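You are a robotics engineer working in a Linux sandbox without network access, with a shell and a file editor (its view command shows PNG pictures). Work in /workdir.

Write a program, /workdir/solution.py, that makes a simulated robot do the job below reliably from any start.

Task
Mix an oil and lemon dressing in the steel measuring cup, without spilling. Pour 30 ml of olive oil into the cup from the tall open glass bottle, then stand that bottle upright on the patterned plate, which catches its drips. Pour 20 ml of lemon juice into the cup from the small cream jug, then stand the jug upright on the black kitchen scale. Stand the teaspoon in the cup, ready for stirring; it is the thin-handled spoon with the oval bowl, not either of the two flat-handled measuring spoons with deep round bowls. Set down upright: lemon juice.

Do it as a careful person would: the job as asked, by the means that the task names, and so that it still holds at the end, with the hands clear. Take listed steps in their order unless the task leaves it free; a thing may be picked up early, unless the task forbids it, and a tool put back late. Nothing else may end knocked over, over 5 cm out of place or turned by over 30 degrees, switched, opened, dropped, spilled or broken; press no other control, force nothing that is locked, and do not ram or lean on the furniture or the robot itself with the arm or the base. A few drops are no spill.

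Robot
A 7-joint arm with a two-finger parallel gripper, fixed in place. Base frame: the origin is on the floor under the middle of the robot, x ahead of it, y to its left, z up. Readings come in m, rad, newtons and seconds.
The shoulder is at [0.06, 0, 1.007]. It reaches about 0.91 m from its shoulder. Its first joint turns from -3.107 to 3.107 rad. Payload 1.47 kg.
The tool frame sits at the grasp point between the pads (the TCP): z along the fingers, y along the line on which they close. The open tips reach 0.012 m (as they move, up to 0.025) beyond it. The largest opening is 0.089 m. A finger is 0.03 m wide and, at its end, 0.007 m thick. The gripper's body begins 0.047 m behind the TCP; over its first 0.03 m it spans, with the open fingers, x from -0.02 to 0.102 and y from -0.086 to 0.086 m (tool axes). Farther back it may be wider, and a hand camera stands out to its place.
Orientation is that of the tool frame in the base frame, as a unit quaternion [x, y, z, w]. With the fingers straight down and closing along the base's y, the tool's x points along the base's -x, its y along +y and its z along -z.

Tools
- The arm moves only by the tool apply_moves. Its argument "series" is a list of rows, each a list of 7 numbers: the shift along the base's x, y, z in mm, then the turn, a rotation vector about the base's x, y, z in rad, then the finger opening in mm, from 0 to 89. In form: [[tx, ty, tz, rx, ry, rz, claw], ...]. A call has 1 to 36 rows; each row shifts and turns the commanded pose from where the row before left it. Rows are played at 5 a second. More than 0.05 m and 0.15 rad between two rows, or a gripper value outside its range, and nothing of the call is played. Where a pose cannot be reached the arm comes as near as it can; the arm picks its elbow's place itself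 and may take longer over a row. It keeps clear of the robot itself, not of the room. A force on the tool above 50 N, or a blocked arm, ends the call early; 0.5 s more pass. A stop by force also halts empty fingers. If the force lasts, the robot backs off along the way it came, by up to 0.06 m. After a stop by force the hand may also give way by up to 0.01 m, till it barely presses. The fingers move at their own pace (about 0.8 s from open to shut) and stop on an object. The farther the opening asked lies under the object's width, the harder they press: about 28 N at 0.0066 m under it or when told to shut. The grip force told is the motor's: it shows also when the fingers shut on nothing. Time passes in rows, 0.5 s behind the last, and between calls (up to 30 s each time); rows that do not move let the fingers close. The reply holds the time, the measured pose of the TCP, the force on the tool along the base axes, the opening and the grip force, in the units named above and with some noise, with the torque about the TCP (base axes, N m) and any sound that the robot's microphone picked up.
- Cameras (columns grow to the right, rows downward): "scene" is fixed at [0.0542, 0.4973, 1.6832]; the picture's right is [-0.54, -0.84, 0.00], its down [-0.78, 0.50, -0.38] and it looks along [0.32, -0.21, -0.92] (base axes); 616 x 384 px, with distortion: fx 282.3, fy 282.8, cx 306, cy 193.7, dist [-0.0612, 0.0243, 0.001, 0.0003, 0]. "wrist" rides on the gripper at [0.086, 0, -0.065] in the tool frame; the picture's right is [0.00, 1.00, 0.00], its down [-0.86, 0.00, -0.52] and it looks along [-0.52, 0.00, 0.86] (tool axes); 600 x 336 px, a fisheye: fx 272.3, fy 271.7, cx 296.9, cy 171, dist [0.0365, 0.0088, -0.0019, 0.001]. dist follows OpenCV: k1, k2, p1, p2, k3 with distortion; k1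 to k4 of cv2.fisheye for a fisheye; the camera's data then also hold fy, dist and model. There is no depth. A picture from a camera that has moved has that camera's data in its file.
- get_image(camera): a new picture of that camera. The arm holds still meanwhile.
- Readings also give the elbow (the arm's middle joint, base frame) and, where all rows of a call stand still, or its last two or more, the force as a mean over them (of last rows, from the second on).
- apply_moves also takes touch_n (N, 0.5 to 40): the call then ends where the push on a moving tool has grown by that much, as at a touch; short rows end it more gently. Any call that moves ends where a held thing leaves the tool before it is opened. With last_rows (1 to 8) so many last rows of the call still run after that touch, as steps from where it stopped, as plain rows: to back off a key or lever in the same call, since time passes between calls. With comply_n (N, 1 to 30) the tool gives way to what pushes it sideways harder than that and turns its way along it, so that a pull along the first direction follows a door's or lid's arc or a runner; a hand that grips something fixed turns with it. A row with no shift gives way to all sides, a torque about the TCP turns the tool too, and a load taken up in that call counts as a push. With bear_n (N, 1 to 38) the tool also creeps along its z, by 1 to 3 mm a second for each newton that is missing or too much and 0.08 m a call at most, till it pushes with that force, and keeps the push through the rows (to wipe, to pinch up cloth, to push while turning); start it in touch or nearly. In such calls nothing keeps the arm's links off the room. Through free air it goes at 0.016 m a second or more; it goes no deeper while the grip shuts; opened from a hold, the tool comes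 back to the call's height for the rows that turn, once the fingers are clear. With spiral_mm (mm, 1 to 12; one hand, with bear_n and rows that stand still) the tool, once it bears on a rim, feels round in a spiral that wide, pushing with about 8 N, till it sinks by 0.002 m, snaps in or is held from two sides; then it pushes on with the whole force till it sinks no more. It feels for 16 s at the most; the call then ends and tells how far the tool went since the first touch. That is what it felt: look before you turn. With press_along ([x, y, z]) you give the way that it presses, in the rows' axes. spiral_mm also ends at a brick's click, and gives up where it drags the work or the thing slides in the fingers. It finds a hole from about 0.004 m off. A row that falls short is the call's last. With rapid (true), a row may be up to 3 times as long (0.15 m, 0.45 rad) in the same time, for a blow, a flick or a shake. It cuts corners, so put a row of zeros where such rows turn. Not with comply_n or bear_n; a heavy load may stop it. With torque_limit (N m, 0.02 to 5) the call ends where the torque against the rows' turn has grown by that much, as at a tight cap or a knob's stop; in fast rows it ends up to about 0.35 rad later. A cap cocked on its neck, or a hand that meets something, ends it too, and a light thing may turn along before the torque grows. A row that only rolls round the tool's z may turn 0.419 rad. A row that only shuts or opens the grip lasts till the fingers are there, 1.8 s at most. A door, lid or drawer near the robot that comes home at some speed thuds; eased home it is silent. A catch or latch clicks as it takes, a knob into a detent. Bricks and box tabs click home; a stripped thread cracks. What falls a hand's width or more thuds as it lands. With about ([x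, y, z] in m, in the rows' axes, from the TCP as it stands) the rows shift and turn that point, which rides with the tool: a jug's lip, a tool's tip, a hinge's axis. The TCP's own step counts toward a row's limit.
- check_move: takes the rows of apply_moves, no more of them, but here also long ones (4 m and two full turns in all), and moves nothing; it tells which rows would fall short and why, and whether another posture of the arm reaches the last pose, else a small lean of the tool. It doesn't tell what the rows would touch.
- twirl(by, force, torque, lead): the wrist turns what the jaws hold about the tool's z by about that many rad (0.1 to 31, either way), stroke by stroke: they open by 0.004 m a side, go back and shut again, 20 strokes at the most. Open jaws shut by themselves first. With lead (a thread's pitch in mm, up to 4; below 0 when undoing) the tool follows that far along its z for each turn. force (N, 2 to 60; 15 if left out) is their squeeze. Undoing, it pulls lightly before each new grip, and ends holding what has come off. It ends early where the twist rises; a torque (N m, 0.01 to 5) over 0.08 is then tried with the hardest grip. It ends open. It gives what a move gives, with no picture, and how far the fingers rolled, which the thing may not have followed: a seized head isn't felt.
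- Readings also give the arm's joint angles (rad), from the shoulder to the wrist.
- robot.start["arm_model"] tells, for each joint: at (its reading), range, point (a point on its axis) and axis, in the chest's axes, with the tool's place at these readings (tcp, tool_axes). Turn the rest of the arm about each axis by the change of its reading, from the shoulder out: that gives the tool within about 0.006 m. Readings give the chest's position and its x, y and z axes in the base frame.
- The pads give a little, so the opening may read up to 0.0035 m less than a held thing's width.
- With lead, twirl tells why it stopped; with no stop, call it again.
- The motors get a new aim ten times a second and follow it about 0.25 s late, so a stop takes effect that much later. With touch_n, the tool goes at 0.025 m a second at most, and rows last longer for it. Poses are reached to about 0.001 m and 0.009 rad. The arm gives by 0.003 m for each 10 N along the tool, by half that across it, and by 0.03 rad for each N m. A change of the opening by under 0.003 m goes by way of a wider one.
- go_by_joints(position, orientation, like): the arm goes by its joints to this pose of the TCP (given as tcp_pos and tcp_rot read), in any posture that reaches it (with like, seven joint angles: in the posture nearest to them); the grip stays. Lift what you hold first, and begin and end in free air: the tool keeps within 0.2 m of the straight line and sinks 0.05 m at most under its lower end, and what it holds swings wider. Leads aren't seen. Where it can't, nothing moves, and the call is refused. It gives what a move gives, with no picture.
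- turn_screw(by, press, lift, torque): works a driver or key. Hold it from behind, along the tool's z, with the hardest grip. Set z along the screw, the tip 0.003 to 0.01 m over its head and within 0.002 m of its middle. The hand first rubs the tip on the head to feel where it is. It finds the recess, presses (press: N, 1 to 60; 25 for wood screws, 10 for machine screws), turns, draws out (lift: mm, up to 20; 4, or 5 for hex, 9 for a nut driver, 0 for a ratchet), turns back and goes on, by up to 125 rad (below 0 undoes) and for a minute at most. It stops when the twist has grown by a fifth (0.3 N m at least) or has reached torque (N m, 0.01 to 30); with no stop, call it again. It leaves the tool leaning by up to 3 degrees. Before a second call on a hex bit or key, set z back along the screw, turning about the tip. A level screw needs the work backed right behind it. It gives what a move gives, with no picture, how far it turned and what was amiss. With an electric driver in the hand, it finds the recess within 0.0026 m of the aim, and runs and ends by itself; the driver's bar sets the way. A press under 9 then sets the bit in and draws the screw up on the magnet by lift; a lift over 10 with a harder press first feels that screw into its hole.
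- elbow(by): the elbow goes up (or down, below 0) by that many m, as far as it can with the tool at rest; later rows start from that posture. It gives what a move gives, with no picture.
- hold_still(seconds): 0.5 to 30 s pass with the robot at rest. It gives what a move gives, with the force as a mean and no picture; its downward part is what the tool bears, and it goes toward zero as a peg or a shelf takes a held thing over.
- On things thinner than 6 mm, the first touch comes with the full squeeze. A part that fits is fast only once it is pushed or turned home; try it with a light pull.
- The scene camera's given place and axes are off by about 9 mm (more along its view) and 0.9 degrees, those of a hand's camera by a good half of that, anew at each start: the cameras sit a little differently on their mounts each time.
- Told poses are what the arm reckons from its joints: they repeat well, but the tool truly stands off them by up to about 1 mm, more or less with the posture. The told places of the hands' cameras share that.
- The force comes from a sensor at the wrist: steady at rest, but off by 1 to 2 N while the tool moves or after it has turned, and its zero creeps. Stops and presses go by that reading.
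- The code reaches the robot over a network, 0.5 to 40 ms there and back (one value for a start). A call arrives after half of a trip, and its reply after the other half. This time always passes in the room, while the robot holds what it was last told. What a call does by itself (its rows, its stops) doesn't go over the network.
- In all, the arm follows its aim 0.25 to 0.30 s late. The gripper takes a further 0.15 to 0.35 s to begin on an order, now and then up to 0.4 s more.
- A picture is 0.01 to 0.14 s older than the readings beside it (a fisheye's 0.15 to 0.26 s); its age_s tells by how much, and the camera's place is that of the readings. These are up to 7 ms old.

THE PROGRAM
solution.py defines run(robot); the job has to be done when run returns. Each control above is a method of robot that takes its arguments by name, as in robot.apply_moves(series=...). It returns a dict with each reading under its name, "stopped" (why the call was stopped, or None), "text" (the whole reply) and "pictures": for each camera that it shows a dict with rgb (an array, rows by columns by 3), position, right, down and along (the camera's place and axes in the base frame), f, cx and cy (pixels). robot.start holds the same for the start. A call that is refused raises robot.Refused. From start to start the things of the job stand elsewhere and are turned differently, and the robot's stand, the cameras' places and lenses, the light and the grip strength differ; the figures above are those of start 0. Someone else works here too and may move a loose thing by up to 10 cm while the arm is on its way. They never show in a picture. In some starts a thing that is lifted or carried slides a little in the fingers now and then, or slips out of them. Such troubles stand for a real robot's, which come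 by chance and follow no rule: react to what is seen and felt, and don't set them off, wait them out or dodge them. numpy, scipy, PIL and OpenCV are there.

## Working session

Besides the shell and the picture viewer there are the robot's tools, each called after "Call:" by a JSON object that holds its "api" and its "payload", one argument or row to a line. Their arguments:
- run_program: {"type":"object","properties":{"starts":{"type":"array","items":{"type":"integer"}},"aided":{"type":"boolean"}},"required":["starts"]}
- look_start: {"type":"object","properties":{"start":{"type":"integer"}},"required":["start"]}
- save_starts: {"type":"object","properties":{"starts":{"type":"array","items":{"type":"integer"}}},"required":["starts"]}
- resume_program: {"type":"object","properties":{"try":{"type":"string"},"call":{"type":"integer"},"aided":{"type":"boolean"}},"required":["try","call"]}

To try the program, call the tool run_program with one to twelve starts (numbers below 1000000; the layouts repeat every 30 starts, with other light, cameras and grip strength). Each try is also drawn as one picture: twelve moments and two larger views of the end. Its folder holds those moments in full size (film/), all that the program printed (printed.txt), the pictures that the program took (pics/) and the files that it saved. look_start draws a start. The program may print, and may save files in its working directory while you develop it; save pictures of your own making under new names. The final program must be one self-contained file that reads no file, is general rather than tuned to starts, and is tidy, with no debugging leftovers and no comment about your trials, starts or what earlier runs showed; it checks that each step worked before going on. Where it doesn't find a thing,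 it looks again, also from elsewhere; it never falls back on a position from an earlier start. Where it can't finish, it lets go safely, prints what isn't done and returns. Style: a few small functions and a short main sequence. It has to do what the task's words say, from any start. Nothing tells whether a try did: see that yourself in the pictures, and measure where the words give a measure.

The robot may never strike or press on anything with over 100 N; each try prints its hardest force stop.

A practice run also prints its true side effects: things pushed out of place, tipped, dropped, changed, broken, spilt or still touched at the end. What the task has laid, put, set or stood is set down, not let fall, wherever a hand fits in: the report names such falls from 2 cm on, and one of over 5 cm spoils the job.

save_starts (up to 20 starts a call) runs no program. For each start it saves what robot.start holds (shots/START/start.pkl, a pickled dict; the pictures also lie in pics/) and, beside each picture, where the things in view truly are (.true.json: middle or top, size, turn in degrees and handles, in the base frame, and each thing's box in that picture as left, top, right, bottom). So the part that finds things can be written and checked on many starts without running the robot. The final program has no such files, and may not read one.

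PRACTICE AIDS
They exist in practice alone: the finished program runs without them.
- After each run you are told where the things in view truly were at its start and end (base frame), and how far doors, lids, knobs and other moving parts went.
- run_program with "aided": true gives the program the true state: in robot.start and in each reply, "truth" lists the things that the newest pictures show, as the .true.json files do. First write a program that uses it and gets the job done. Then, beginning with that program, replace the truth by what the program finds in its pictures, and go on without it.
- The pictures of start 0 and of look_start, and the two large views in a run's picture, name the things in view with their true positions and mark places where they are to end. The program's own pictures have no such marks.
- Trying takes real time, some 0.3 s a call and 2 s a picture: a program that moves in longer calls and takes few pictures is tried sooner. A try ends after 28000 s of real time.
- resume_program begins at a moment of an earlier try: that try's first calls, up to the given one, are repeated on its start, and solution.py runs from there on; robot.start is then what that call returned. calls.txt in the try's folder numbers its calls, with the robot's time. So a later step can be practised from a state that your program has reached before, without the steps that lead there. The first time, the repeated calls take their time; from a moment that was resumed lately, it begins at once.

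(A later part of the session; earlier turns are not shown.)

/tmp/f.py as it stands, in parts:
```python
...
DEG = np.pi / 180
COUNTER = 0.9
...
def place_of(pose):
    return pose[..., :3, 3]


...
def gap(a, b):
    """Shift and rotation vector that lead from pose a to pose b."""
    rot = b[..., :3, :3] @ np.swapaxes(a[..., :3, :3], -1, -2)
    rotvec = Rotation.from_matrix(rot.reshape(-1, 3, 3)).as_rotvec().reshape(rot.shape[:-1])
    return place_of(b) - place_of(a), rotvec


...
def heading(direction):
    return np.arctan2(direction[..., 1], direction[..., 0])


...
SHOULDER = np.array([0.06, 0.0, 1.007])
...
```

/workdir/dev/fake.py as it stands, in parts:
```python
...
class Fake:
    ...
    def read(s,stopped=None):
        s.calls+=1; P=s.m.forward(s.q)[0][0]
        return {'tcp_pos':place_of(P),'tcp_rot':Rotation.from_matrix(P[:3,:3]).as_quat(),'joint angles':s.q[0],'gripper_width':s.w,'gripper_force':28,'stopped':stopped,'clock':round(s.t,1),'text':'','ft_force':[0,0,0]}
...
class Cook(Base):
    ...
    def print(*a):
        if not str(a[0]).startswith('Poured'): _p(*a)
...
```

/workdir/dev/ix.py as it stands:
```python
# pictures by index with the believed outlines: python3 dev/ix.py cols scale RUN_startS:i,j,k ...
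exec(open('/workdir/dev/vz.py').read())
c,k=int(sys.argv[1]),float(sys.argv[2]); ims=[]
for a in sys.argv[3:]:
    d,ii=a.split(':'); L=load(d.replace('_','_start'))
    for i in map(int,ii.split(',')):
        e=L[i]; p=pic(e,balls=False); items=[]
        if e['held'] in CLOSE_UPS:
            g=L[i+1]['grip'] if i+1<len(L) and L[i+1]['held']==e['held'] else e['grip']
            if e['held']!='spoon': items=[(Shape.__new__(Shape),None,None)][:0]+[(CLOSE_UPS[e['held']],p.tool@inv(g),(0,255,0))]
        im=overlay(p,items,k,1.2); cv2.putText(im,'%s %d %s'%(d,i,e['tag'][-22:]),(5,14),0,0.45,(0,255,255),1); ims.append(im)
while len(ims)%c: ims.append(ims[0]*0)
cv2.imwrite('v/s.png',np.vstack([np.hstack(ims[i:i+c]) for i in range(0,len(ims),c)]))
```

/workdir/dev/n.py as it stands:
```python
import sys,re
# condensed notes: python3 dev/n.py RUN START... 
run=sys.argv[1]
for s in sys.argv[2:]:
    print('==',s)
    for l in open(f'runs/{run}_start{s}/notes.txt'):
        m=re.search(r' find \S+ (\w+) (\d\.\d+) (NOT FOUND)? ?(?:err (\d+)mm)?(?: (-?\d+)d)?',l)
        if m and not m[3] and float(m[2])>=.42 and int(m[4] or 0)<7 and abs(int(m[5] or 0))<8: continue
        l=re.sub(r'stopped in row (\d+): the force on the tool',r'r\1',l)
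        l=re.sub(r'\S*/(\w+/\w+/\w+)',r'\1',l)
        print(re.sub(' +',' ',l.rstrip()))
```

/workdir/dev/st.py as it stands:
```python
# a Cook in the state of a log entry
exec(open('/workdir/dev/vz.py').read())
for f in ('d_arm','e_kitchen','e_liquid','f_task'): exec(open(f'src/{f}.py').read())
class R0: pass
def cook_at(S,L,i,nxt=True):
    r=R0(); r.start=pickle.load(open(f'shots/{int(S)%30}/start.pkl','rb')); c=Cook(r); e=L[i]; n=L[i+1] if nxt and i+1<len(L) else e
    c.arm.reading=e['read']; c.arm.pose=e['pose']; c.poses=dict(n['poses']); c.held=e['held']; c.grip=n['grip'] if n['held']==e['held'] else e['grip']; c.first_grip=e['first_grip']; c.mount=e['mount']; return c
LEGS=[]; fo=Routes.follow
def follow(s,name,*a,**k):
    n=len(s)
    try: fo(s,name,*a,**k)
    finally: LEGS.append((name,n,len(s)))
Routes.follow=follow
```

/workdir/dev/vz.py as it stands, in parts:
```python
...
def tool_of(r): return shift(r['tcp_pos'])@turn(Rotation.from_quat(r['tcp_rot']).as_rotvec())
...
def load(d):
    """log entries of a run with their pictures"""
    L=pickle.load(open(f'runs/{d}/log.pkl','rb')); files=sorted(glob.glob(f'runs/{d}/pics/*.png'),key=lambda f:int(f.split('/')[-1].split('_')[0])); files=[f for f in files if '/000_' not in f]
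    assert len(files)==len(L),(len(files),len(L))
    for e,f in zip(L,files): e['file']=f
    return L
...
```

Call:
{"api": "run_program", "payload": {
  "starts": [3,7,9,22,0,6,8,11,12,14,16,17],
  "aided": true
}}

```text
start 3: the program ran to its end; ended at 671 s after 302 calls; force stops 0; side effects: lemon jug tipped; spilled 42 ml or g; cress sprig was pushed out of place; radish sprout was pushed out of place; pak choi leaf was pushed out of place; lemon jug was dropped, not set down; picture: runs/016_start3/film.png
truly, at the start (base frame, m): olive oil bottle middle [0.304, 0.106, 1.034], turned -38.0 degrees; steel measuring cup middle [0.194, 0.309, 0.932], turned 33.0 degrees; salad plate middle [0.265, 0.654, 0.911], turned -45.0 degrees; lemon juice jug middle [0.015, 0.591, 0.95], turned -92.0 degrees; kitchen scale pan top [0.582, 0.66, 0.918], turned -45.0 degrees; teaspoon middle [0.525, 0.26, 0.907], turned -19.0 degrees; big measuring spoon middle [0.394, 0.405, 0.909], turned -45.0 degrees
truly, at the end (base frame, m): olive oil bottle middle [0.264, 0.651, 1.039], turned -12.0 degrees; steel measuring cup middle [0.194, 0.309, 0.932], turned 33.0 degrees; salad plate middle [0.265, 0.654, 0.911], turned -45.0 degrees; lemon juice jug middle [0.978, -0.019, 0.929], turned -83.0 degrees; kitchen scale pan top [0.582, 0.66, 0.918], turned -45.0 degrees; teaspoon middle [0.525, 0.26, 0.907], turned -19.0 degrees; small measuring spoon middle [0.436, 0.448, 0.906], turned -45.0 degrees; salt dish middle [0.721, 0.382, 0.923], turned -45.0 degrees; big measuring spoon middle [0.394, 0.405, 0.909], turned -45.0 degrees; kitchen scale middle [0.569, 0.647, 0.909], turned -45.0 degrees; salt shaker middle [0.887, 0.513, 0.944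], turned -45.0 degrees; grey bowl middle [0.773, 0.155, 0.946], turned -39.0 degrees; pepper mill middle [0.951, 0.464, 0.99], turned -45.0 degrees; lettuce leaf middle [0.776, 0.112, 0.919], turned -14.0 degrees; cress sprig middle [0.811, 0.138, 0.916], turned -4.0 degrees; lid middle [0.951, 0.322, 0.91], turned -45.0 degrees
truly, parts that move: kitchen scale tare button slides from 0 (shut) to 2 (open) mm: -0 at the start, -0 to -0 on the way, -0 at the end; top drawer slides from 0 (shut) to 475 (open) mm: 0 at the start, 0 to 0 on the way, 0 at the end; second drawer slides from 0 (shut) to 475 (open) mm: 0 at the start, 0 to 0 on the way, 0 at the end
Trouble: the jug did not stay where it was put.
Trouble: the jug is not where it seemed to be.
Trouble: the jug is not where it seemed to be.
Trouble: the jug is not where it seemed to be.
Trouble: the jug is not to be seen where it was.
Trouble: the jug is not to be seen where it was.
Poured about 29 ml of oil and 19 ml of lemon juice.
Not done: stand the jug on the scale; stand the teaspoon in the cup.

start 7: the program ran to its end; ended at 672 s after 303 calls; force stops 0; side effects: lemon jug tipped; spilled 45 ml or g; lemon jug was dropped, not set down; something was spilt; picture: runs/016_start7/film.png
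truly, at the start (base frame, m): olive oil bottle middle [0.037, -0.602, 1.034], turned -39.0 degrees; steel measuring cup middle [0.114, -0.371, 0.932], turned -41.0 degrees; salad plate middle [0.576, -0.343, 0.911], turned -135.0 degrees; lemon juice jug middle [0.418, -0.137, 0.95], turned -150.0 degrees; kitchen scale pan top [0.582, -0.66, 0.918], turned -135.0 degrees; teaspoon middle [0.204, -0.647, 0.907], turned -169.0 degrees; big measuring spoon middle [0.327, -0.472, 0.909], turned -135.0 degrees
truly, at the end (base frame, m): olive oil bottle middle [0.574, -0.345, 1.039], turned 30.0 degrees; steel measuring cup middle [0.114, -0.371, 0.932], turned -41.0 degrees; salad plate middle [0.576, -0.343, 0.911], turned -135.0 degrees; kitchen scale pan top [0.582, -0.66, 0.918], turned -135.0 degrees; teaspoon middle [0.204, -0.647, 0.907], turned -169.0 degrees; small measuring spoon middle [0.37, -0.514, 0.906], turned -135.0 degrees; kitchen scale tare button middle [0.47, -0.625, 0.919], slid to -0.0 (shut 0.0, open 0.002); big measuring spoon middle [0.327, -0.472, 0.909], turned -135.0 degrees; salt dish middle [0.311, -0.792, 0.923], turned -135.0 degrees; kitchen scale middle [0.569, -0.647, 0.909], turned -135.0 degrees; radish sprout middle [0.134, -0.821, 0.914], turned 163.0 degrees; pak choi leaf middle [0.144, -0.857, 0.911], turned 96.0 degrees; grey bowl middle [0.106, -0.849, 0.946], turned -135.0 degrees; salt shaker middle [0.435, -0.965, 0.944], turned -135.0 degrees; cress sprig middle [0.111, -0.888, 0.917], turned 12.0 degrees
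truly, parts that move: kitchen scale tare button slides from 0 (shut) to 2 (open) mm: -0 at the start, -0 to -0 on the way, -0 at the end; top drawer slides from 0 (shut) to 475 (open) mm: 0 at the start, 0 to 0 on the way, 0 at the end; second drawer slides from 0 (shut) to 475 (open) mm: 0 at the start, 0 to 0 on the way, 0 at the end
Trouble: the arm has no clear way.
Trouble: the jug did not stay where it was put.
Trouble: the jug is not to be seen where it was.
Trouble: the jug is not where it seemed to be.
Trouble: the jug is not where it seemed to be.
Trouble: the jug is not where it seemed to be.
Trouble: the jug is not where it seemed to be.
Poured about 30 ml of oil and 20 ml of lemon juice.
Not done: stand the jug on the scale; stand the teaspoon in the cup.

start 9: the program ran to its end; ended at 431 s after 195 calls; force stops 0; side effects: none; picture: runs/016_start9/film.png
truly, at the start (base frame, m): olive oil bottle middle [0.525, -0.014, 1.034], turned -168.0 degrees; steel measuring cup middle [0.361, 0.13, 0.932], turned -101.0 degrees; salad plate middle [0.234, 0.62, 0.911], turned -52.0 degrees; lemon juice jug middle [0.07, 0.425, 0.95], turned -6.0 degrees; kitchen scale pan top [0.578, 0.663, 0.918], turned -45.0 degrees; teaspoon middle [0.519, 0.228, 0.907], turned 127.0 degrees
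truly, at the end (base frame, m): olive oil bottle middle [0.235, 0.617, 1.039], turned -154.0 degrees; steel measuring cup middle [0.361, 0.13, 0.932], turned -101.0 degrees; salad plate middle [0.234, 0.62, 0.911], turned -52.0 degrees; lemon juice jug middle [0.573, 0.618, 0.968], turned -81.0 degrees; kitchen scale pan top [0.578, 0.663, 0.918], turned -45.0 degrees; teaspoon middle [0.372, 0.093, 0.953], turned 120.0 degrees; big measuring spoon middle [0.391, 0.408, 0.909], turned -45.0 degrees
truly, parts that move: kitchen scale tare button slides from 0 (shut) to 2 (open) mm: -0 at the start, -0 to -0 on the way, -0 at the end; top drawer slides from 0 (shut) to 475 (open) mm: 0 at the start, 0 to 0 on the way, 0 at the end; second drawer slides from 0 (shut) to 475 (open) mm: 0 at the start, 0 to 0 on the way, 0 at the end
Poured about 33 ml of oil and 23 ml of lemon juice.

start 22: the program ran to its end; ended at 667 s after 308 calls; force stops 0; side effects: none; picture: runs/016_start22/film.png
truly, at the start (base frame, m): olive oil bottle middle [0.53, 0.127, 1.034], turned 104.0 degrees; steel measuring cup middle [0.297, 0.254, 0.932], turned -138.0 degrees; salad plate middle [0.252, 0.592, 0.911], turned 140.0 degrees; lemon juice jug middle [0.02, 0.504, 0.95], turned 149.0 degrees; kitchen scale pan top [0.571, 0.571, 0.918], turned -45.0 degrees; teaspoon middle [0.585, 0.373, 0.907], turned -127.0 degrees; big measuring spoon middle [0.383, 0.316, 0.909], turned -45.0 degrees; small measuring spoon middle [0.425, 0.358, 0.906], turned -45.0 degrees; kitchen scale tare button middle [0.536, 0.458, 0.919], slid to -0.0 (shut 0.0, open 0.002)
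truly, at the end (base frame, m): olive oil bottle middle [0.253, 0.591, 1.039], turned 162.0 degrees; steel measuring cup middle [0.297, 0.254, 0.932], turned -138.0 degrees; salad plate middle [0.252, 0.592, 0.911], turned 140.0 degrees; lemon juice jug middle [0.544, 0.565, 0.968], turned 176.0 degrees; kitchen scale pan top [0.571, 0.571, 0.918], turned -45.0 degrees; teaspoon middle [0.265, 0.258, 0.953], turned -34.0 degrees; big measuring spoon middle [0.383, 0.316, 0.909], turned -45.0 degrees; small measuring spoon middle [0.425, 0.358, 0.906], turned -45.0 degrees; kitchen scale tare button middle [0.536, 0.458, 0.919], slid to -0.0 (shut 0.0, open 0.002); kitchen scale middle [0.558, 0.558, 0.909], turned -45.0 degrees
truly, parts that move: kitchen scale tare button slides from 0 (shut) to 2 (open) mm: -0 at the start, -0 to -0 on the way, -0 at the end; top drawer slides from 0 (shut) to 475 (open) mm: 0 at the start, 0 to 0 on the way, 0 at the end; second drawer slides from 0 (shut) to 475 (open) mm: 0 at the start, 0 to 0 on the way, 0 at the end
Trouble: the arm has no clear way.
Trouble: the spoon slipped out of the fingers.
Trouble: the spoon slipped out of the fingers.
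Poured about 29 ml of oil and 19 ml of lemon juice.

start 0: the program ran to its end; ended at 440 s after 210 calls; force stops 0; side effects: none; picture: runs/016_start0/film.png
truly, at the start (base frame, m): olive oil bottle middle [0.443, 0.084, 1.034], turned 69.0 degrees; steel measuring cup middle [0.352, 0.181, 0.932], turned -59.0 degrees; salad plate middle [0.317, 0.667, 0.911], turned 120.0 degrees; lemon juice jug middle [0.047, 0.535, 0.95], turned -116.0 degrees; kitchen scale pan top [0.582, 0.582, 0.918], turned -45.0 degrees; teaspoon middle [0.59, 0.236, 0.907], turned -127.0 degrees; big measuring spoon middle [0.394, 0.327, 0.909], turned -45.0 degrees
truly, at the end (base frame, m): olive oil bottle middle [0.315, 0.662, 1.039], turned 63.0 degrees; steel measuring cup middle [0.352, 0.181, 0.932], turned -59.0 degrees; salad plate middle [0.317, 0.667, 0.911], turned 120.0 degrees; lemon juice jug middle [0.551, 0.581, 0.968], turned 144.0 degrees; kitchen scale pan top [0.582, 0.582, 0.918], turned -45.0 degrees; teaspoon middle [0.364, 0.193, 0.953], turned -96.0 degrees; big measuring spoon middle [0.394, 0.327, 0.909], turned -45.0 degrees; small measuring spoon middle [0.436, 0.37, 0.906], turned -45.0 degrees; kitchen scale tare button middle [0.547, 0.47, 0.919], slid to -0.0 (shut 0.0, open 0.002)
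truly, parts that move: kitchen scale tare button slides from 0 (shut) to 2 (open) mm: -0 at the start, -0 to -0 on the way, -0 at the end; top drawer slides from 0 (shut) to 475 (open) mm: 0 at the start, 0 to 0 on the way, 0 at the end
Poured about 31 ml of oil and 20 ml of lemon juice.

start 6: the program ran to its end; ended at 412 s after 194 calls; force stops 0; side effects: none; picture: runs/016_start6/film.png
truly, at the start (base frame, m): olive oil bottle middle [0.438, -0.352, 1.034], turned 37.0 degrees; steel measuring cup middle [0.427, -0.138, 0.932], turned -58.0 degrees; salad plate middle [0.733, 0.312, 0.911], turned -3.0 degrees; lemon juice jug middle [0.438, 0.151, 0.95], turned -147.0 degrees; kitchen scale pan top [0.878, 0.024, 0.918], turned -90.0 degrees; teaspoon middle [0.615, -0.222, 0.907], turned -150.0 degrees; big measuring spoon middle [0.565, -0.024, 0.909], turned -90.0 degrees; small measuring spoon middle [0.625, -0.023, 0.906], turned -90.0 degrees
truly, at the end (base frame, m): olive oil bottle middle [0.729, 0.309, 1.039], turned 94.0 degrees; steel measuring cup middle [0.427, -0.138, 0.932], turned -58.0 degrees; salad plate middle [0.733, 0.312, 0.911], turned -3.0 degrees; lemon juice jug middle [0.851, 0.034, 0.968], turned 139.0 degrees; teaspoon middle [0.443, -0.126, 0.953], turned -108.0 degrees; big measuring spoon middle [0.565, -0.024, 0.909], turned -90.0 degrees; small measuring spoon middle [0.625, -0.023, 0.906], turned -90.0 degrees; kitchen scale tare button middle [0.774, -0.031, 0.919], slid to -0.0 (shut 0.0, open 0.002); salt dish middle [0.78, -0.14, 0.923], turned -90.0 degrees; radish sprout middle [0.675, -0.407, 0.914], turned -152.0 degrees; grey bowl middle [0.675, -0.446, 0.946], turned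 -90.0 degrees; lettuce leaf middle [0.645, -0.456, 0.918], turned -82.0 degrees; pak choi leaf middle [0.707, -0.425, 0.911], turned 141.0 degrees; kitchen scale middle [0.86, 0.024, 0.909], turned -90.0 degrees
truly, parts that move: kitchen scale tare button slides from 0 (shut) to 2 (open) mm: -0 at the start, -0 to -0 on the way, -0 at the end
Poured about 29 ml of oil and 23 ml of lemon juice.

start 8: the program ran to its end; ended at 443 s after 208 calls; force stops 5, the hardest at 74 N; side effects: lemon jug tipped; spilled 45 ml or g; pantry door2 was changed; pantry door2 is still touched; something was spilt; picture: runs/016_start8/film.png
truly, at the start (base frame, m): olive oil bottle middle [0.612, 0.077, 1.034], turned 114.0 degrees; steel measuring cup middle [0.286, 0.211, 0.932], turned -145.0 degrees; salad plate middle [0.286, 0.681, 0.911], turned -44.0 degrees; lemon juice jug middle [0.017, 0.473, 0.95], turned -158.0 degrees; kitchen scale pan top [0.591, 0.651, 0.918], turned -45.0 degrees; teaspoon middle [0.562, 0.202, 0.907], turned 41.0 degrees; big measuring spoon middle [0.403, 0.396, 0.909], turned -45.0 degrees; small measuring spoon middle [0.445, 0.438, 0.906], turned -45.0 degrees
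truly, at the end (base frame, m): olive oil bottle middle [0.285, 0.68, 1.039], turned -168.0 degrees; steel measuring cup middle [0.286, 0.211, 0.932], turned -145.0 degrees; salad plate middle [0.286, 0.681, 0.911], turned -44.0 degrees; lemon juice jug middle [0.609, 0.533, 0.941], turned -4.0 degrees; kitchen scale pan top [0.591, 0.651, 0.918], turned -45.0 degrees; teaspoon middle [0.562, 0.202, 0.907], turned 41.0 degrees; right left wall cupboard door middle [0.721, 0.282, 1.868], turned to 22.3 degrees (shut 0.0, open 108.0)
truly, parts that move: kitchen scale tare button slides from 0 (shut) to 2 (open) mm: -0 at the start, -0 to 0.8 on the way, -0 at the end; top drawer slides from 0 (shut) to 475 (open) mm: 0 at the start, 0 to 0 on the way, 0 at the end; right left wall cupboard door turns from 0 (shut) to 108 (open) degrees: 22.3 at the start, 22.3 to 22.3 on the way, 22.3 at the end
Trouble: the jug did not stay where it was put.
Trouble: the arm stopped: the force on the tool passed its limit at 52 N (the readings are from after the stop); the commanded pose is now the measured one.
Trouble: the arm stopped: the force on the tool passed its limit at 53 N (the readings are from after the stop); the commanded pose is now the measured one.
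Trouble: the arm stopped: the force on the tool passed its limit at 74 N (the readings are from after the stop); the commanded pose is now the measured one.
Trouble: the arm stopped: the force on the tool passed its limit at 55 N (the readings are from after the stop); the commanded pose is now the measured one.
Trouble: the arm stopped: the force on the tool passed its limit at 53 N (the readings are from after the stop); the commanded pose is now the measured one.
Poured about 30 ml of oil and 23 ml of lemon juice.
Not done: stand the jug on the scale; stand the teaspoon in the cup.

start 11: the program ran to its end; ended at 594 s after 267 calls; force stops 0; side effects: none; picture: runs/016_start11/film.png
truly, at the start (base frame, m): olive oil bottle middle [0.504, 0.025, 1.034], turned -71.0 degrees; steel measuring cup middle [0.353, 0.134, 0.932], turned -94.0 degrees; salad plate middle [0.28, 0.635, 0.911], turned -145.0 degrees; lemon juice jug middle [0.003, 0.574, 0.95], turned 149.0 degrees; kitchen scale pan top [0.586, 0.586, 0.918], turned -45.0 degrees; teaspoon middle [0.649, 0.268, 0.907], turned 74.0 degrees
truly, at the end (base frame, m): olive oil bottle middle [0.278, 0.639, 1.039], turned -49.0 degrees; steel measuring cup middle [0.353, 0.134, 0.932], turned -94.0 degrees; salad plate middle [0.28, 0.635, 0.911], turned -145.0 degrees; lemon juice jug middle [0.561, 0.584, 0.968], turned 174.0 degrees; kitchen scale pan top [0.586, 0.586, 0.918], turned -45.0 degrees; teaspoon middle [0.355, 0.092, 0.954], turned 90.0 degrees; big measuring spoon middle [0.398, 0.331, 0.909], turned -45.0 degrees; small measuring spoon middle [0.441, 0.374, 0.906], turned -45.0 degrees
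truly, parts that move: kitchen scale tare button slides from 0 (shut) to 2 (open) mm: -0 at the start, -0 to -0 on the way, -0 at the end
Trouble: the spoon slipped out of the fingers.
Trouble: the fingers did not close on the spoon.
Poured about 30 ml of oil and 19 ml of lemon juice.

start 12: the program ran to its end; ended at 487 s after 226 calls; force stops 0; side effects: none; picture: runs/016_start12/film.png
truly, at the start (base frame, m): olive oil bottle middle [0.345, -0.265, 1.034], turned -162.0 degrees; steel measuring cup middle [0.458, -0.142, 0.932], turned 82.0 degrees; salad plate middle [0.728, 0.196, 0.911], turned 143.0 degrees; lemon juice jug middle [0.399, 0.094, 0.95], turned -148.0 degrees; kitchen scale pan top [0.878, -0.074, 0.918], turned -90.0 degrees; teaspoon middle [0.626, -0.357, 0.907], turned -145.0 degrees; big measuring spoon middle [0.565, -0.122, 0.909], turned -90.0 degrees
truly, at the end (base frame, m): olive oil bottle middle [0.729, 0.201, 1.039], turned -121.0 degrees; steel measuring cup middle [0.458, -0.142, 0.932], turned 82.0 degrees; salad plate middle [0.728, 0.196, 0.911], turned 143.0 degrees; lemon juice jug middle [0.864, -0.054, 0.968], turned 111.0 degrees; kitchen scale pan top [0.878, -0.074, 0.918], turned -90.0 degrees; teaspoon middle [0.474, -0.104, 0.953], turned -120.0 degrees; big measuring spoon middle [0.565, -0.122, 0.909], turned -90.0 degrees; small measuring spoon middle [0.625, -0.121, 0.906], turned -90.0 degrees
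truly, parts that move: kitchen scale tare button slides from 0 (shut) to 2 (open) mm: -0 at the start, -0 to -0 on the way, -0 at the end; top drawer slides from 0 (shut) to 475 (open) mm: 0 at the start, 0 to 0 on the way, 0 at the end
Trouble: the arm stopped: stopped in row 10: the held thing left the tool; the commanded pose is now the measured one.
Poured about 33 ml of oil and 20 ml of lemon juice.

start 14: the program ran to its end; ended at 467 s after 215 calls; force stops 0; side effects: none; picture: runs/016_start14/film.png
truly, at the start (base frame, m): olive oil bottle middle [0.412, 0.036, 1.034], turned 121.0 degrees; steel measuring cup middle [0.22, 0.263, 0.932], turned 93.0 degrees; salad plate middle [0.274, 0.61, 0.911], turned -123.0 degrees; lemon juice jug middle [0.096, 0.408, 0.95], turned -112.0 degrees; kitchen scale pan top [0.572, 0.572, 0.918], turned -45.0 degrees; teaspoon middle [0.6, 0.265, 0.907], turned 5.0 degrees; big measuring spoon middle [0.384, 0.317, 0.909], turned -45.0 degrees
truly, at the end (base frame, m): olive oil bottle middle [0.274, 0.613, 1.039], turned 171.0 degrees; steel measuring cup middle [0.22, 0.263, 0.932], turned 93.0 degrees; salad plate middle [0.274, 0.61, 0.911], turned -123.0 degrees; lemon juice jug middle [0.549, 0.559, 0.968], turned -163.0 degrees; kitchen scale pan top [0.572, 0.572, 0.918], turned -45.0 degrees; teaspoon middle [0.194, 0.293, 0.955], turned -11.0 degrees; big measuring spoon middle [0.384, 0.317, 0.909], turned -45.0 degrees; small measuring spoon middle [0.426, 0.36, 0.906], turned -45.0 degrees
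truly, parts that move: kitchen scale tare button slides from 0 (shut) to 2 (open) mm: -0 at the start, -0 to -0 on the way, -0 at the end; top drawer slides from 0 (shut) to 475 (open) mm: 0 at the start, 0 to 0 on the way, 0 at the end
Trouble: the spoon is not to be seen where it was.
Poured about 33 ml of oil and 20 ml of lemon juice.

start 16: the program ran to its end; ended at 558 s after 268 calls; force stops 0; side effects: none; picture: runs/016_start16/film.png
truly, at the start (base frame, m): olive oil bottle middle [0.353, -0.616, 1.034], turned 123.0 degrees; steel measuring cup middle [0.32, -0.329, 0.932], turned 26.0 degrees; salad plate middle [0.69, 0.094, 0.911], turned -119.0 degrees; lemon juice jug middle [0.403, -0.083, 0.95], turned 81.0 degrees; kitchen scale pan top [0.878, -0.185, 0.918], turned -90.0 degrees; teaspoon middle [0.57, -0.45, 0.907], turned 88.0 degrees
truly, at the end (base frame, m): olive oil bottle middle [0.686, 0.092, 1.039], turned -140.0 degrees; steel measuring cup middle [0.32, -0.329, 0.932], turned 26.0 degrees; salad plate middle [0.69, 0.094, 0.911], turned -119.0 degrees; lemon juice jug middle [0.855, -0.197, 0.968], turned -132.0 degrees; kitchen scale pan top [0.878, -0.185, 0.918], turned -90.0 degrees; teaspoon middle [0.318, -0.343, 0.953], turned 54.0 degrees; big measuring spoon middle [0.565, -0.233, 0.909], turned -90.0 degrees; small measuring spoon middle [0.625, -0.232, 0.906], turned -90.0 degrees
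truly, parts that move: kitchen scale tare button slides from 0 (shut) to 2 (open) mm: -0 at the start, -0 to -0 on the way, -0 at the end; top drawer slides from 0 (shut) to 475 (open) mm: 0 at the start, 0 to 0 on the way, 0 at the end; second drawer slides from 0 (shut) to 475 (open) mm: 0 at the start, 0 to 0 on the way, 0 at the end
Poured about 30 ml of oil and 22 ml of lemon juice.

start 17: the program ran to its end; ended at 607 s after 273 calls; force stops 0; side effects: none; picture: runs/016_start17/film.png
truly, at the start (base frame, m): olive oil bottle middle [0.053, -0.54, 1.034], turned -88.0 degrees; steel measuring cup middle [0.124, -0.305, 0.932], turned -174.0 degrees; salad plate middle [0.56, -0.294, 0.911], turned -139.0 degrees; lemon juice jug middle [0.421, -0.149, 0.95], turned -61.0 degrees; kitchen scale pan top [0.559, -0.612, 0.918], turned -135.0 degrees; teaspoon middle [0.233, -0.608, 0.907], turned -63.0 degrees
truly, at the end (base frame, m): olive oil bottle middle [0.562, -0.29, 1.039], turned -35.0 degrees; steel measuring cup middle [0.124, -0.305, 0.932], turned -174.0 degrees; salad plate middle [0.56, -0.294, 0.911], turned -139.0 degrees; lemon juice jug middle [0.555, -0.582, 0.968], turned 72.0 degrees; teaspoon middle [0.113, -0.278, 0.955], turned -79.0 degrees; big measuring spoon middle [0.304, -0.425, 0.909], turned -135.0 degrees; small measuring spoon middle [0.346, -0.467, 0.906], turned -135.0 degrees; kitchen scale tare button middle [0.446, -0.578, 0.919], slid to -0.0 (shut 0.0, open 0.002); salt dish middle [0.347, -0.686, 0.923], turned -135.0 degrees
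truly, parts that move: kitchen scale tare button slides from 0 (shut) to 2 (open) mm: -0 at the start, -0 to -0 on the way, -0 at the end; top drawer slides from 0 (shut) to 475 (open) mm: 0 at the start, 0 to 0 on the way, 0 at the end
Trouble: the arm would not move: it found no way there; nothing moved.
Trouble: the arm stopped: stopped in row 11: the held thing left the tool; the commanded pose is now the measured one.
Poured about 31 ml of oil and 26 ml of lemon juice.
```

```bash
cd /workdir
python3 dev/n.py 016 3 7 8 | cut -c1-150 | grep -v "identify\|confirm" 
```

```text
== 3
 14 89 hold bottle 0.80 firm dz -3 [-0.2 0. -0. ] w 63.2
 15 102 hold bottle 0.71 firm dz 3 [-0.1 0. -0. ] w 63.2
 15 106 level bottle h 30.90 tint -0.01 -> 0.0+-0.0 onset 84.10+-0.41 tau 4.6
 17 122 pour 84.54 2.45s h 6.60 tint 0.05 -> 9.7+-1.1 onset 83.91+-0.13 tau 4.6
 19 134 hold bottle 0.72 firm dz 7 [-0.7 0. -0. ] w 63.2
 19 138 pour 85.39 1.95s h 11.60 tint 0.07 -> 22.2+-1.1 onset 84.00+-0.16 tau 5.0
 21 154 pour 84.89 2.45s h 13.40 tint 0.06 -> 26.4+-1.2 onset 83.84+-0.14 tau 5.2
 23 169 pour 85.12 0.75s h 13.40 tint 0.06 -> 27.3+-1.2 onset 84.06+-0.21 tau 5.1
 25 186 pour 84.98 2.45s h 14.50 tint 0.06 -> 29.1+-1.2 onset 83.95+-0.11 tau 5.3
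 27 206 stop put/let_down/glide r22 [ 0. 0.1 -3.6]
 28 206 release bottle lean 0.2 height 2.1
 36 261 hold jug 0.57 firm dz 4 [-3.6 -6. 2.8] w 71.3
 37 272 hold jug 0.67 firm dz 7 [-4.6 -6.1 0.4] w 70.0
 37 276 level jug h 13.60 tint 0.07 -> 0.0+-0.0 onset 68.01+-1.53 tau 1.2
 39 292 pour 69.34 2.45s h 14.00 tint 0.17 -> 2.7+-1.4 onset 68.50+-0.60 tau 1.2
 41 308 pour 73.15 1.25s h 17.60 tint 0.21 -> 12.8+-1.4 onset 68.64+-0.49 tau 1.3
 43 324 pour 74.70 1.15s h 20.00 tint 0.16 -> 19.5+-1.4 onset 68.57+-0.49 tau 1.3
 45 345 stop put/let_down/glide r24 [ 0. 0. -0.1]
 46 345 release jug lean 0.3 height -2.5
 47 354 find release/release/locate jug 0.30 err 40mm -66d
 47 354 TROUBLE let_down/release/release the jug did not stay where it was put
 47 368 TRUTH moved jug [ 457. -554. -44.]
 92 598 find take/line_up/locate jug 0.21 NOT FOUND err 630mm -121d
 92 598 TROUBLE take/line_up/locate the jug is not to be seen where it was
104 668 find take/line_up/locate jug 0.17 NOT FOUND err 500mm -21d
104 668 TROUBLE take/line_up/locate the jug is not to be seen where it was
== 7
 22 127 hold bottle 0.61 firm dz 7 [-1.3 0. 0. ] w 61.2
 24 150 level bottle h 3.20 tint -0.04 -> 0.0+-0.0 onset 84.09+-0.41 tau 4.6
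 25 151 hold bottle 0.68 firm dz 12 [-2. 0. 0.] w 61.2
 26 166 pour 84.54 2.45s h 4.70 tint 0.03 -> 5.3+-1.0 onset 84.19+-0.10 tau 4.7
 28 181 pour 85.46 2.15s h 10.60 tint 0.05 -> 19.6+-1.1 onset 84.22+-0.13 tau 4.9
 30 194 hold bottle 0.65 firm dz 15 [-3. 0. 0.] w 61.2
 30 197 pour 85.60 1.95s h 14.60 tint 0.06 -> 29.7+-1.1 onset 84.18+-0.13 tau 4.9
 32 219 stop put/let_down/glide r22 [-0.1 -0.2 -4.1]
 33 219 release bottle lean 0.0 height 0.6
 34 226 find release/release/locate bottle 0.36 err 0mm
 42 284 hold jug 0.71 firm dz 2 [-0.2 -2.5 0.5] w 71.1
 42 288 level jug h 15.20 tint 0.06 -> 0.0+-0.0 onset 68.00+-1.52 tau 1.2
 44 303 pour 69.99 1.45s h 16.20 tint 0.19 -> 5.5+-1.4 onset 68.09+-0.55 tau 1.2
 45 304 hold jug 0.66 firm dz 7 [-2.6 -5. -0.5] w 69.9
 46 318 pour 72.29 1.75s h 18.90 tint 0.18 -> 13.1+-1.5 onset 68.13+-0.57 tau 1.3
 48 333 pour 74.20 1.15s h 21.20 tint 0.18 -> 19.7+-1.5 onset 68.04+-0.52 tau 1.3
 50 355 stop put/let_down/glide r24 [ 0.2 0.2 -0.2]
 51 355 release jug lean 0.2 height -3.8
 52 364 find release/release/locate jug 0.37 err 25mm -107d
 52 364 TROUBLE let_down/release/release the jug did not stay where it was put
 52 378 TRUTH moved jug [ 261. 819. -948.]
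 64 436 find take/line_up/locate jug 0.25 NOT FOUND err 900mm -101d
 64 436 TROUBLE take/line_up/locate the jug is not to be seen where it was
== 8
 15 105 level bottle h 3.50 tint -0.04 -> 0.0+-0.0 onset 84.10+-0.43 tau 4.6
 17 121 pour 84.92 2.00s h 7.50 tint 0.06 -> 11.8+-1.0 onset 84.07+-0.15 tau 4.7
 19 136 pour 85.89 1.20s h 12.40 tint 0.07 -> 24.4+-1.2 onset 84.16+-0.18 tau 5.1
 21 151 pour 85.72 0.30s h 13.40 tint 0.07 -> 27.4+-1.1 onset 84.36+-0.17 tau 5.0
 23 166 pour 85.48 0.80s h 14.30 tint 0.07 -> 29.0+-1.1 onset 84.36+-0.11 tau 5.0
 25 180 pour 85.52 0.00s h 14.80 tint 0.07 -> 30.2+-0.9 onset 84.33+-0.11 tau 5.1
 27 202 stop put/let_down/glide r22 [ 0.6 0.6 -3.7]
 28 202 release bottle lean 0.1 height 0.6
 37 267 level jug h 14.30 tint 0.05 -> 0.0+-0.0 onset 68.01+-1.40 tau 1.2
 39 284 pour 70.38 2.45s h 17.10 tint 0.16 -> 9.4+-1.4 onset 67.44+-0.53 tau 1.2
 41 300 pour 73.44 1.55s h 19.40 tint 0.20 -> 16.9+-1.5 onset 67.95+-0.50 tau 1.2
 43 315 pour 74.11 0.25s h 19.20 tint 0.20 -> 17.3+-1.6 onset 68.87+-0.63 tau 1.2
 45 330 pour 74.82 0.90s h 21.80 tint 0.18 -> 22.6+-1.6 onset 67.92+-0.53 tau 1.3
 47 353 stop put/let_down/glide r25 [ 0. 0.1 -0.2]
 48 353 release jug lean 0.2 height -3.1
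 49 360 find release/release/locate jug 0.34 err 48mm 135d
 49 360 TROUBLE let_down/release/release the jug did not stay where it was put
 49 372 TRUTH moved jug [ 53. -41. -37.]
 59 431 TROUBLE pick_up/take/swing the arm stopped: the force on the tool passed its limit at 52 N (the readings are from after the stop); the command
 59 434 TROUBLE survey/swing the arm stopped: the force on the tool passed its limit at 53 N (the readings are from after the stop); the commanded pos
 59 436 TROUBLE survey/swing the arm stopped: the force on the tool passed its limit at 74 N (the readings are from after the stop); the commanded pos
 59 439 TROUBLE survey/swing the arm stopped: the force on the tool passed its limit at 55 N (the readings are from after the stop); the commanded pos
 59 441 TROUBLE survey/swing the arm stopped: the force on the tool passed its limit at 53 N (the readings are from after the stop); the commanded pos
```

```bash
cd /workdir; grep -h "release\b" runs/016_start*/notes.txt /dev/null -H | grep -v "find\|TROUBLE" | sed 's/runs.016_start//; s/.notes.txt//' | awk '{printf "%s %s %s %s | ", $1,$5,$7,$9} END{print ""}'; python3 dev/ix.py 3 0.9 016_8:46,48,49 016_3:44,46,47 016_7:49,51,52; tail -12 <(head -n $(grep -n "^ *[0-9]*" runs/016_start8/calls.txt | wc -l) runs/016_start8/calls.txt) | cut -c1-200
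```

```text
0: bottle 0.3 0.8 | 0: jug 10.5 -4.6 | 11: bottle 0.2 -0.4 | 11: jug 0.0 -0.3 | 11: jug 0.1 -0.5 | 12: bottle 0.1 0.9 | 12: jug 0.3 -2.3 | 14: bottle 0.0 -1.4 | 14: jug 0.2 -1.5 | 16: bottle 0.1 1.6 | 16: jug 0.1 -0.2 | 16: jug 0.4 -0.8 | 17: bottle 1.2 0.4 | 17: jug 0.2 -0.4 | 17: jug 0.3 -2.3 | 22: bottle 0.2 0.3 | 22: jug 0.0 -0.3 | 22: jug 0.3 -0.2 | 3: bottle 0.2 2.1 | 3: jug 0.3 -2.5 | 6: bottle 0.3 -0.1 | 6: jug 4.9 -1.4 | 7: bottle 0.0 0.6 | 7: jug 0.2 -3.8 | 8: bottle 0.1 0.6 | 8: jug 0.2 -3.1 | 9: bottle 0.2 1.6 | 9: jug 0.4 -2.7 | 
197 424.9 s get_image
198 429.8 s go_by_joints
199 431.2 s go_by_joints
200 432.9 s apply_moves
201 434.2 s go_by_joints
202 435.4 s apply_moves
203 436.5 s go_by_joints
204 437.6 s apply_moves
205 438.7 s go_by_joints
206 439.9 s apply_moves
207 441.0 s go_by_joints
208 442.9 s apply_moves
```

View /workdir/v/s.png

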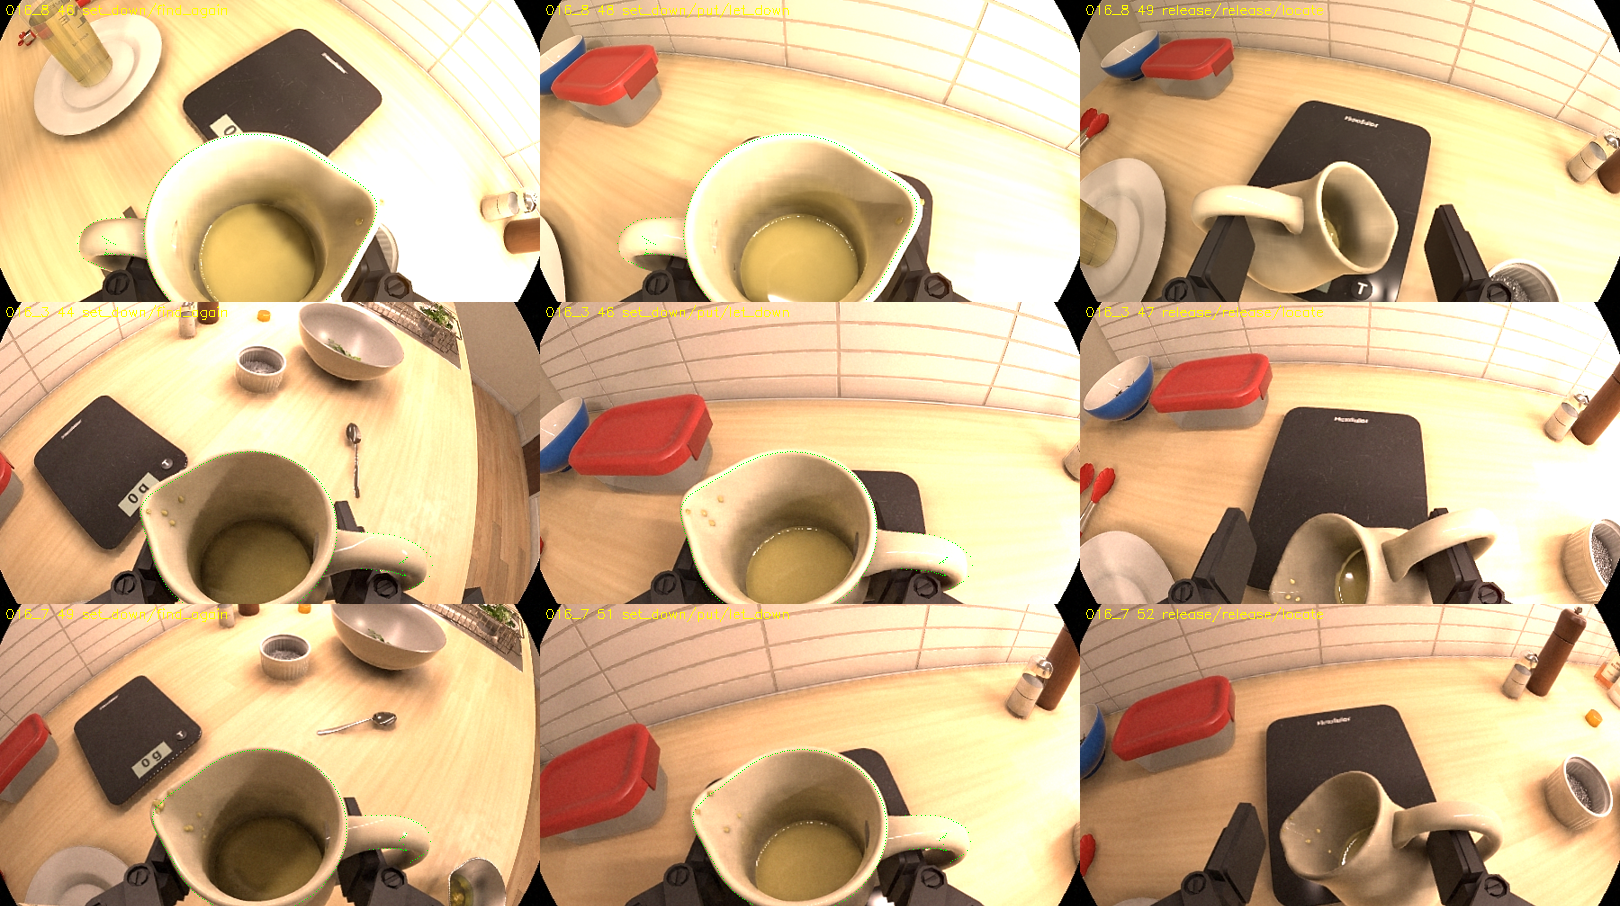

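```bash
cd /workdir; cat > /tmp/t.py <<'E'
exec(open('/workdir/dev/st.py').read())
for run,Ss in (('015',(1,2,3,4,5,9,10,13,15,27)),('016',(0,3,6,7,8,9,11,12,14,16,17,22))):
  for S in Ss:
    L=load(f'{run}_start{S}')
    for i,e in enumerate(L):
        if e['held']=='jug' and e['tag'].endswith('note_hold') and 'turn' not in e['tag']: z0=e['read']['tcp_pos'][2]-COUNTER; T=L[i-1]['true'].get('jug'); g0=inv(T)@tool_of(e['read']); w0=e['read']['gripper_width']
        if e['tag'].endswith('let_down') and e['held']=='jug' and 'turn' not in e['tag']:
            n=L[i+1]; g=n['grip']; f=n['first_grip']; P=tool_of(e['read']); T=n['true'].get('jug'); st=gap(n['poses']['jug'],T) if T is not None else (np.zeros(3),)*2
            reach=norm((place_of(P)-SHOULDER)[:2])
            print(run,S,'grasp z %.1f'%(z0*1000),(place_of(g0)[:2]*1000).round(1),'pitch %.0f side %.0f'%(np.arcsin(-f[2,2])/DEG,heading(f[:3,2])/DEG),'first %.1f grip %.1f'%(f[2,3]*1000,g[2,3]*1000),'touch z-18: %.1f cmd %.1f'%((P[2,3]-COUNTER-.018)*1000,(e['pose'][2,3]-COUNTER-.018)*1000),'reach %.2f'%reach,'w %.1f %.1f'%(w0*1000,1000*e['read']['gripper_width']),'after',(st[0]*1000).round(),round(st[1][2]/DEG))
E
python3 /tmp/t.py; python3 - <<'E'
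import json
t=json.load(open('/workdir/shots/8/pics/000_scene.true.json')); t=t if isinstance(t,list) else t['things']
for x in t:
    if 'jug' in x['name'] or 'scale' in x['name']: print(x)
E
```

```text
015 1 grasp z 59.1 [-1.2 -1.9] pitch 22 side -86 first 58.9 grip 57.5 touch z-18: 59.2 cmd 59.2 reach 0.68 w 72.4 72.4 after [0. 1. 0.] 1
015 2 grasp z 59.5 [-0.5 -1.6] pitch 19 side -85 first 58.1 grip 58.1 touch z-18: 59.3 cmd 59.3 reach 0.76 w 72.4 72.4 after [ 0. -2.  0.] 0
015 3 grasp z 58.8 [-1.6 -2.4] pitch 25 side -78 first 58.5 grip 61.4 touch z-18: 62.4 cmd 62.4 reach 0.83 w 72.7 71.6 after [ 59. -57. -44.] 41
015 4 grasp z 60.1 [-1.6  0.2] pitch 23 side 86 first 58.6 grip 58.6 touch z-18: 60.1 cmd 60.1 reach 0.76 w 72.3 72.3 after [ 0. -1.  0.] 1
015 5 grasp z 59.8 [0.  0.6] pitch 25 side 82 first 58.5 grip 58.5 touch z-18: 59.7 cmd 59.7 reach 0.83 w 72.8 72.8 after [-1.  1.  0.] 0
015 9 grasp z 59.0 [-1.9 -1.4] pitch 26 side -86 first 57.7 grip 61.7 touch z-18: 69.6 cmd 69.6 reach 0.83 w 72.7 69.1 after [-76. -49.  -4.] -31
015 10 grasp z 59.1 [0.2 0.7] pitch 24 side 84 first 57.6 grip 57.6 touch z-18: 59.5 cmd 59.5 reach 0.83 w 72.8 72.8 after [0. 0. 0.] -1
015 13 grasp z 58.9 [-0.6 -0.3] pitch 23 side 84 first 57.9 grip 57.9 touch z-18: 58.4 cmd 58.4 reach 0.81 w 72.8 73.1 after [-2. -1.  0.] 0
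015 15 grasp z 59.5 [-1.  -0.7] pitch 22 side -84 first 58.3 grip 65.1 touch z-18: 66.6 cmd 66.6 reach 0.81 w 72.4 69.5 after [-0. -1.  0.] 0
015 27 grasp z 59.9 [-0.2  0.8] pitch 23 side 88 first 58.1 grip 64.0 touch z-18: 67.0 cmd 67.0 reach 0.71 w 72.8 70.4 after [-0. -1.  0.] -1
016 0 grasp z 59.3 [-0.7  0. ] pitch 22 side 89 first 59.0 grip 69.0 touch z-18: 70.7 cmd 70.7 reach 0.77 w 72.8 69.6 after [-2.  4. -1.] -8
016 3 grasp z 58.2 [-1.2 -2.4] pitch 23 side -79 first 59.2 grip 66.2 touch z-18: 65.4 cmd 65.4 reach 0.83 w 72.7 70.0 after [-55. -99.  -8.] 27
016 6 grasp z 59.2 [-1.5  0.3] pitch 25 side 85 first 59.8 grip 65.6 touch z-18: 68.7 cmd 68.7 reach 0.80 w 72.7 68.8 after [ 5. -1. -1.] 2
016 7 grasp z 59.6 [0.  0.6] pitch 24 side -86 first 61.6 grip 68.2 touch z-18: 66.0 cmd 66.0 reach 0.83 w 72.9 69.9 after [-69.  69.  -4.] -2
016 8 grasp z 59.1 [-1.3 -0.3] pitch 22 side 84 first 60.8 grip 60.8 touch z-18: 59.3 cmd 59.3 reach 0.83 w 72.3 72.3 after [-49. -68. -15.] -3
016 9 grasp z 59.2 [-2.  -1.2] pitch 24 side -78 first 59.7 grip 66.7 touch z-18: 65.7 cmd 65.7 reach 0.83 w 72.7 70.6 after [ -6. -21.  -1.] -15
016 11 grasp z 59.4 [-0.7  0.7] pitch 21 side 89 first 59.8 grip 59.0 touch z-18: 60.1 cmd 60.1 reach 0.78 w 72.8 72.8 after [-0.  0. -1.] 1
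016 12 grasp z 59.1 [-0.8  1.4] pitch 23 side 86 first 59.1 grip 66.9 touch z-18: 66.2 cmd 66.2 reach 0.81 w 72.8 70.0 after [-1. -2. -1.] 1
016 14 grasp z 59.8 [-0.9  1.1] pitch 24 side 85 first 59.9 grip 59.9 touch z-18: 60.0 cmd 60.0 reach 0.76 w 72.4 72.4 after [ 2. -1. -1.] -1
016 16 grasp z 58.9 [-0.5 -2.7] pitch 22 side -90 first 59.1 grip 67.8 touch z-18: 68.7 cmd 68.7 reach 0.82 w 73.1 69.3 after [ 1.  1. -1.] 0
016 17 grasp z 59.1 [-0.2  1.7] pitch 21 side 85 first 59.6 grip 67.2 touch z-18: 66.6 cmd 66.6 reach 0.77 w 72.5 69.6 after [-3.  1. -1.] 1
016 22 grasp z 58.8 [-0.4  0.7] pitch 23 side 87 first 58.5 grip 65.2 touch z-18: 66.6 cmd 66.6 reach 0.76 w 73.3 70.4 after [-1. -3. -1.] 0
{'name': 'lemon juice jug', 'centre': [0.017, 0.473, 0.95], 'size': [0.115, 0.075, 0.1], 'yaw': -158.0, 'tilt': 0, 'foot_top_z': [0.9, 1.0], 'handles': [[-0.033, 0.453, 0.964]], 'box': [367, 302, 430, 356]}
{'name': 'kitchen scale pan', 'top': [0.591, 0.651, 0.918], 'size': [0.146, 0.14], 'yaw': -45.0}
```

```bash
cd /workdir
python3 dev/n.py 016 8 | cut -c1-130 | tail -14; python3 - <<'E'
exec(open('/workdir/dev/st.py').read())
L=load('016_start8'); e=L[-1]; print(e['tag'],{n:place_of(P).round(3) for n,P in e['poses'].items()},e['read']['joint angles'],e['read']['tcp_pos'])
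E
ls runs/016_start8 runs/016_start8/film
```

```text
 43 315 pour 74.11 0.25s h 19.20 tint 0.20 -> 17.3+-1.6 onset 68.87+-0.63 tau 1.2
 45 330 pour 74.82 0.90s h 21.80 tint 0.18 -> 22.6+-1.6 onset 67.92+-0.53 tau 1.3
 47 353 stop put/let_down/glide r25 [ 0. 0.1 -0.2]
 48 353 release jug lean 0.2 height -3.1
 49 360 find release/release/locate jug 0.34 err 48mm 135d
 49 360 TROUBLE let_down/release/release the jug did not stay where it was put
 49 372 TRUTH moved jug [ 53. -41. -37.]
 58 387 find survey/identify jug 0.25 NOT FOUND err 53mm -64d
 59 424 find set_down/pick_up/confirm jug 0.42 err 7mm 154d
 59 431 TROUBLE pick_up/take/swing the arm stopped: the force on the tool passed its limit at 52 N (the readings are from after th
 59 434 TROUBLE survey/swing the arm stopped: the force on the tool passed its limit at 53 N (the readings are from after the stop
 59 436 TROUBLE survey/swing the arm stopped: the force on the tool passed its limit at 74 N (the readings are from after the stop
 59 439 TROUBLE survey/swing the arm stopped: the force on the tool passed its limit at 55 N (the readings are from after the stop
 59 441 TROUBLE survey/swing the arm stopped: the force on the tool passed its limit at 53 N (the readings are from after the stop
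set_down/pick_up/confirm/look_over {'scale': array([0.575, 0.637, 0.9  ]), 'bowl': array([0.776, 0.175, 0.9  ]), 'plate': array([0.284, 0.68 , 0.9  ]), 'jug': array([0.585, 0.587, 0.919]), 'cup': array([0.271, 0.201, 0.9  ]), 'salt': array([0.647, 0.453, 0.9  ]), 'bottle': array([0.284, 0.678, 0.906]), 'spoon': array([0.596, 0.234, 0.9  ])} [-1.396, -0.918, 1.377, 1.316, 1.192, 1.234, 0.239] [0.5434, 0.4776, 1.1917]
runs/016_start8:
calls.txt
film
film.png
log.pkl
notes.txt
pics
printed.txt
solution.py

runs/016_start8/film:
00_0s.png
01_17s.png
02_69s.png
03_99s.png
04_121s.png
05_143s.png
06_171s.png
07_207s.png
08_251s.png
09_317s.png
10_378s.png
11_443s.png
```

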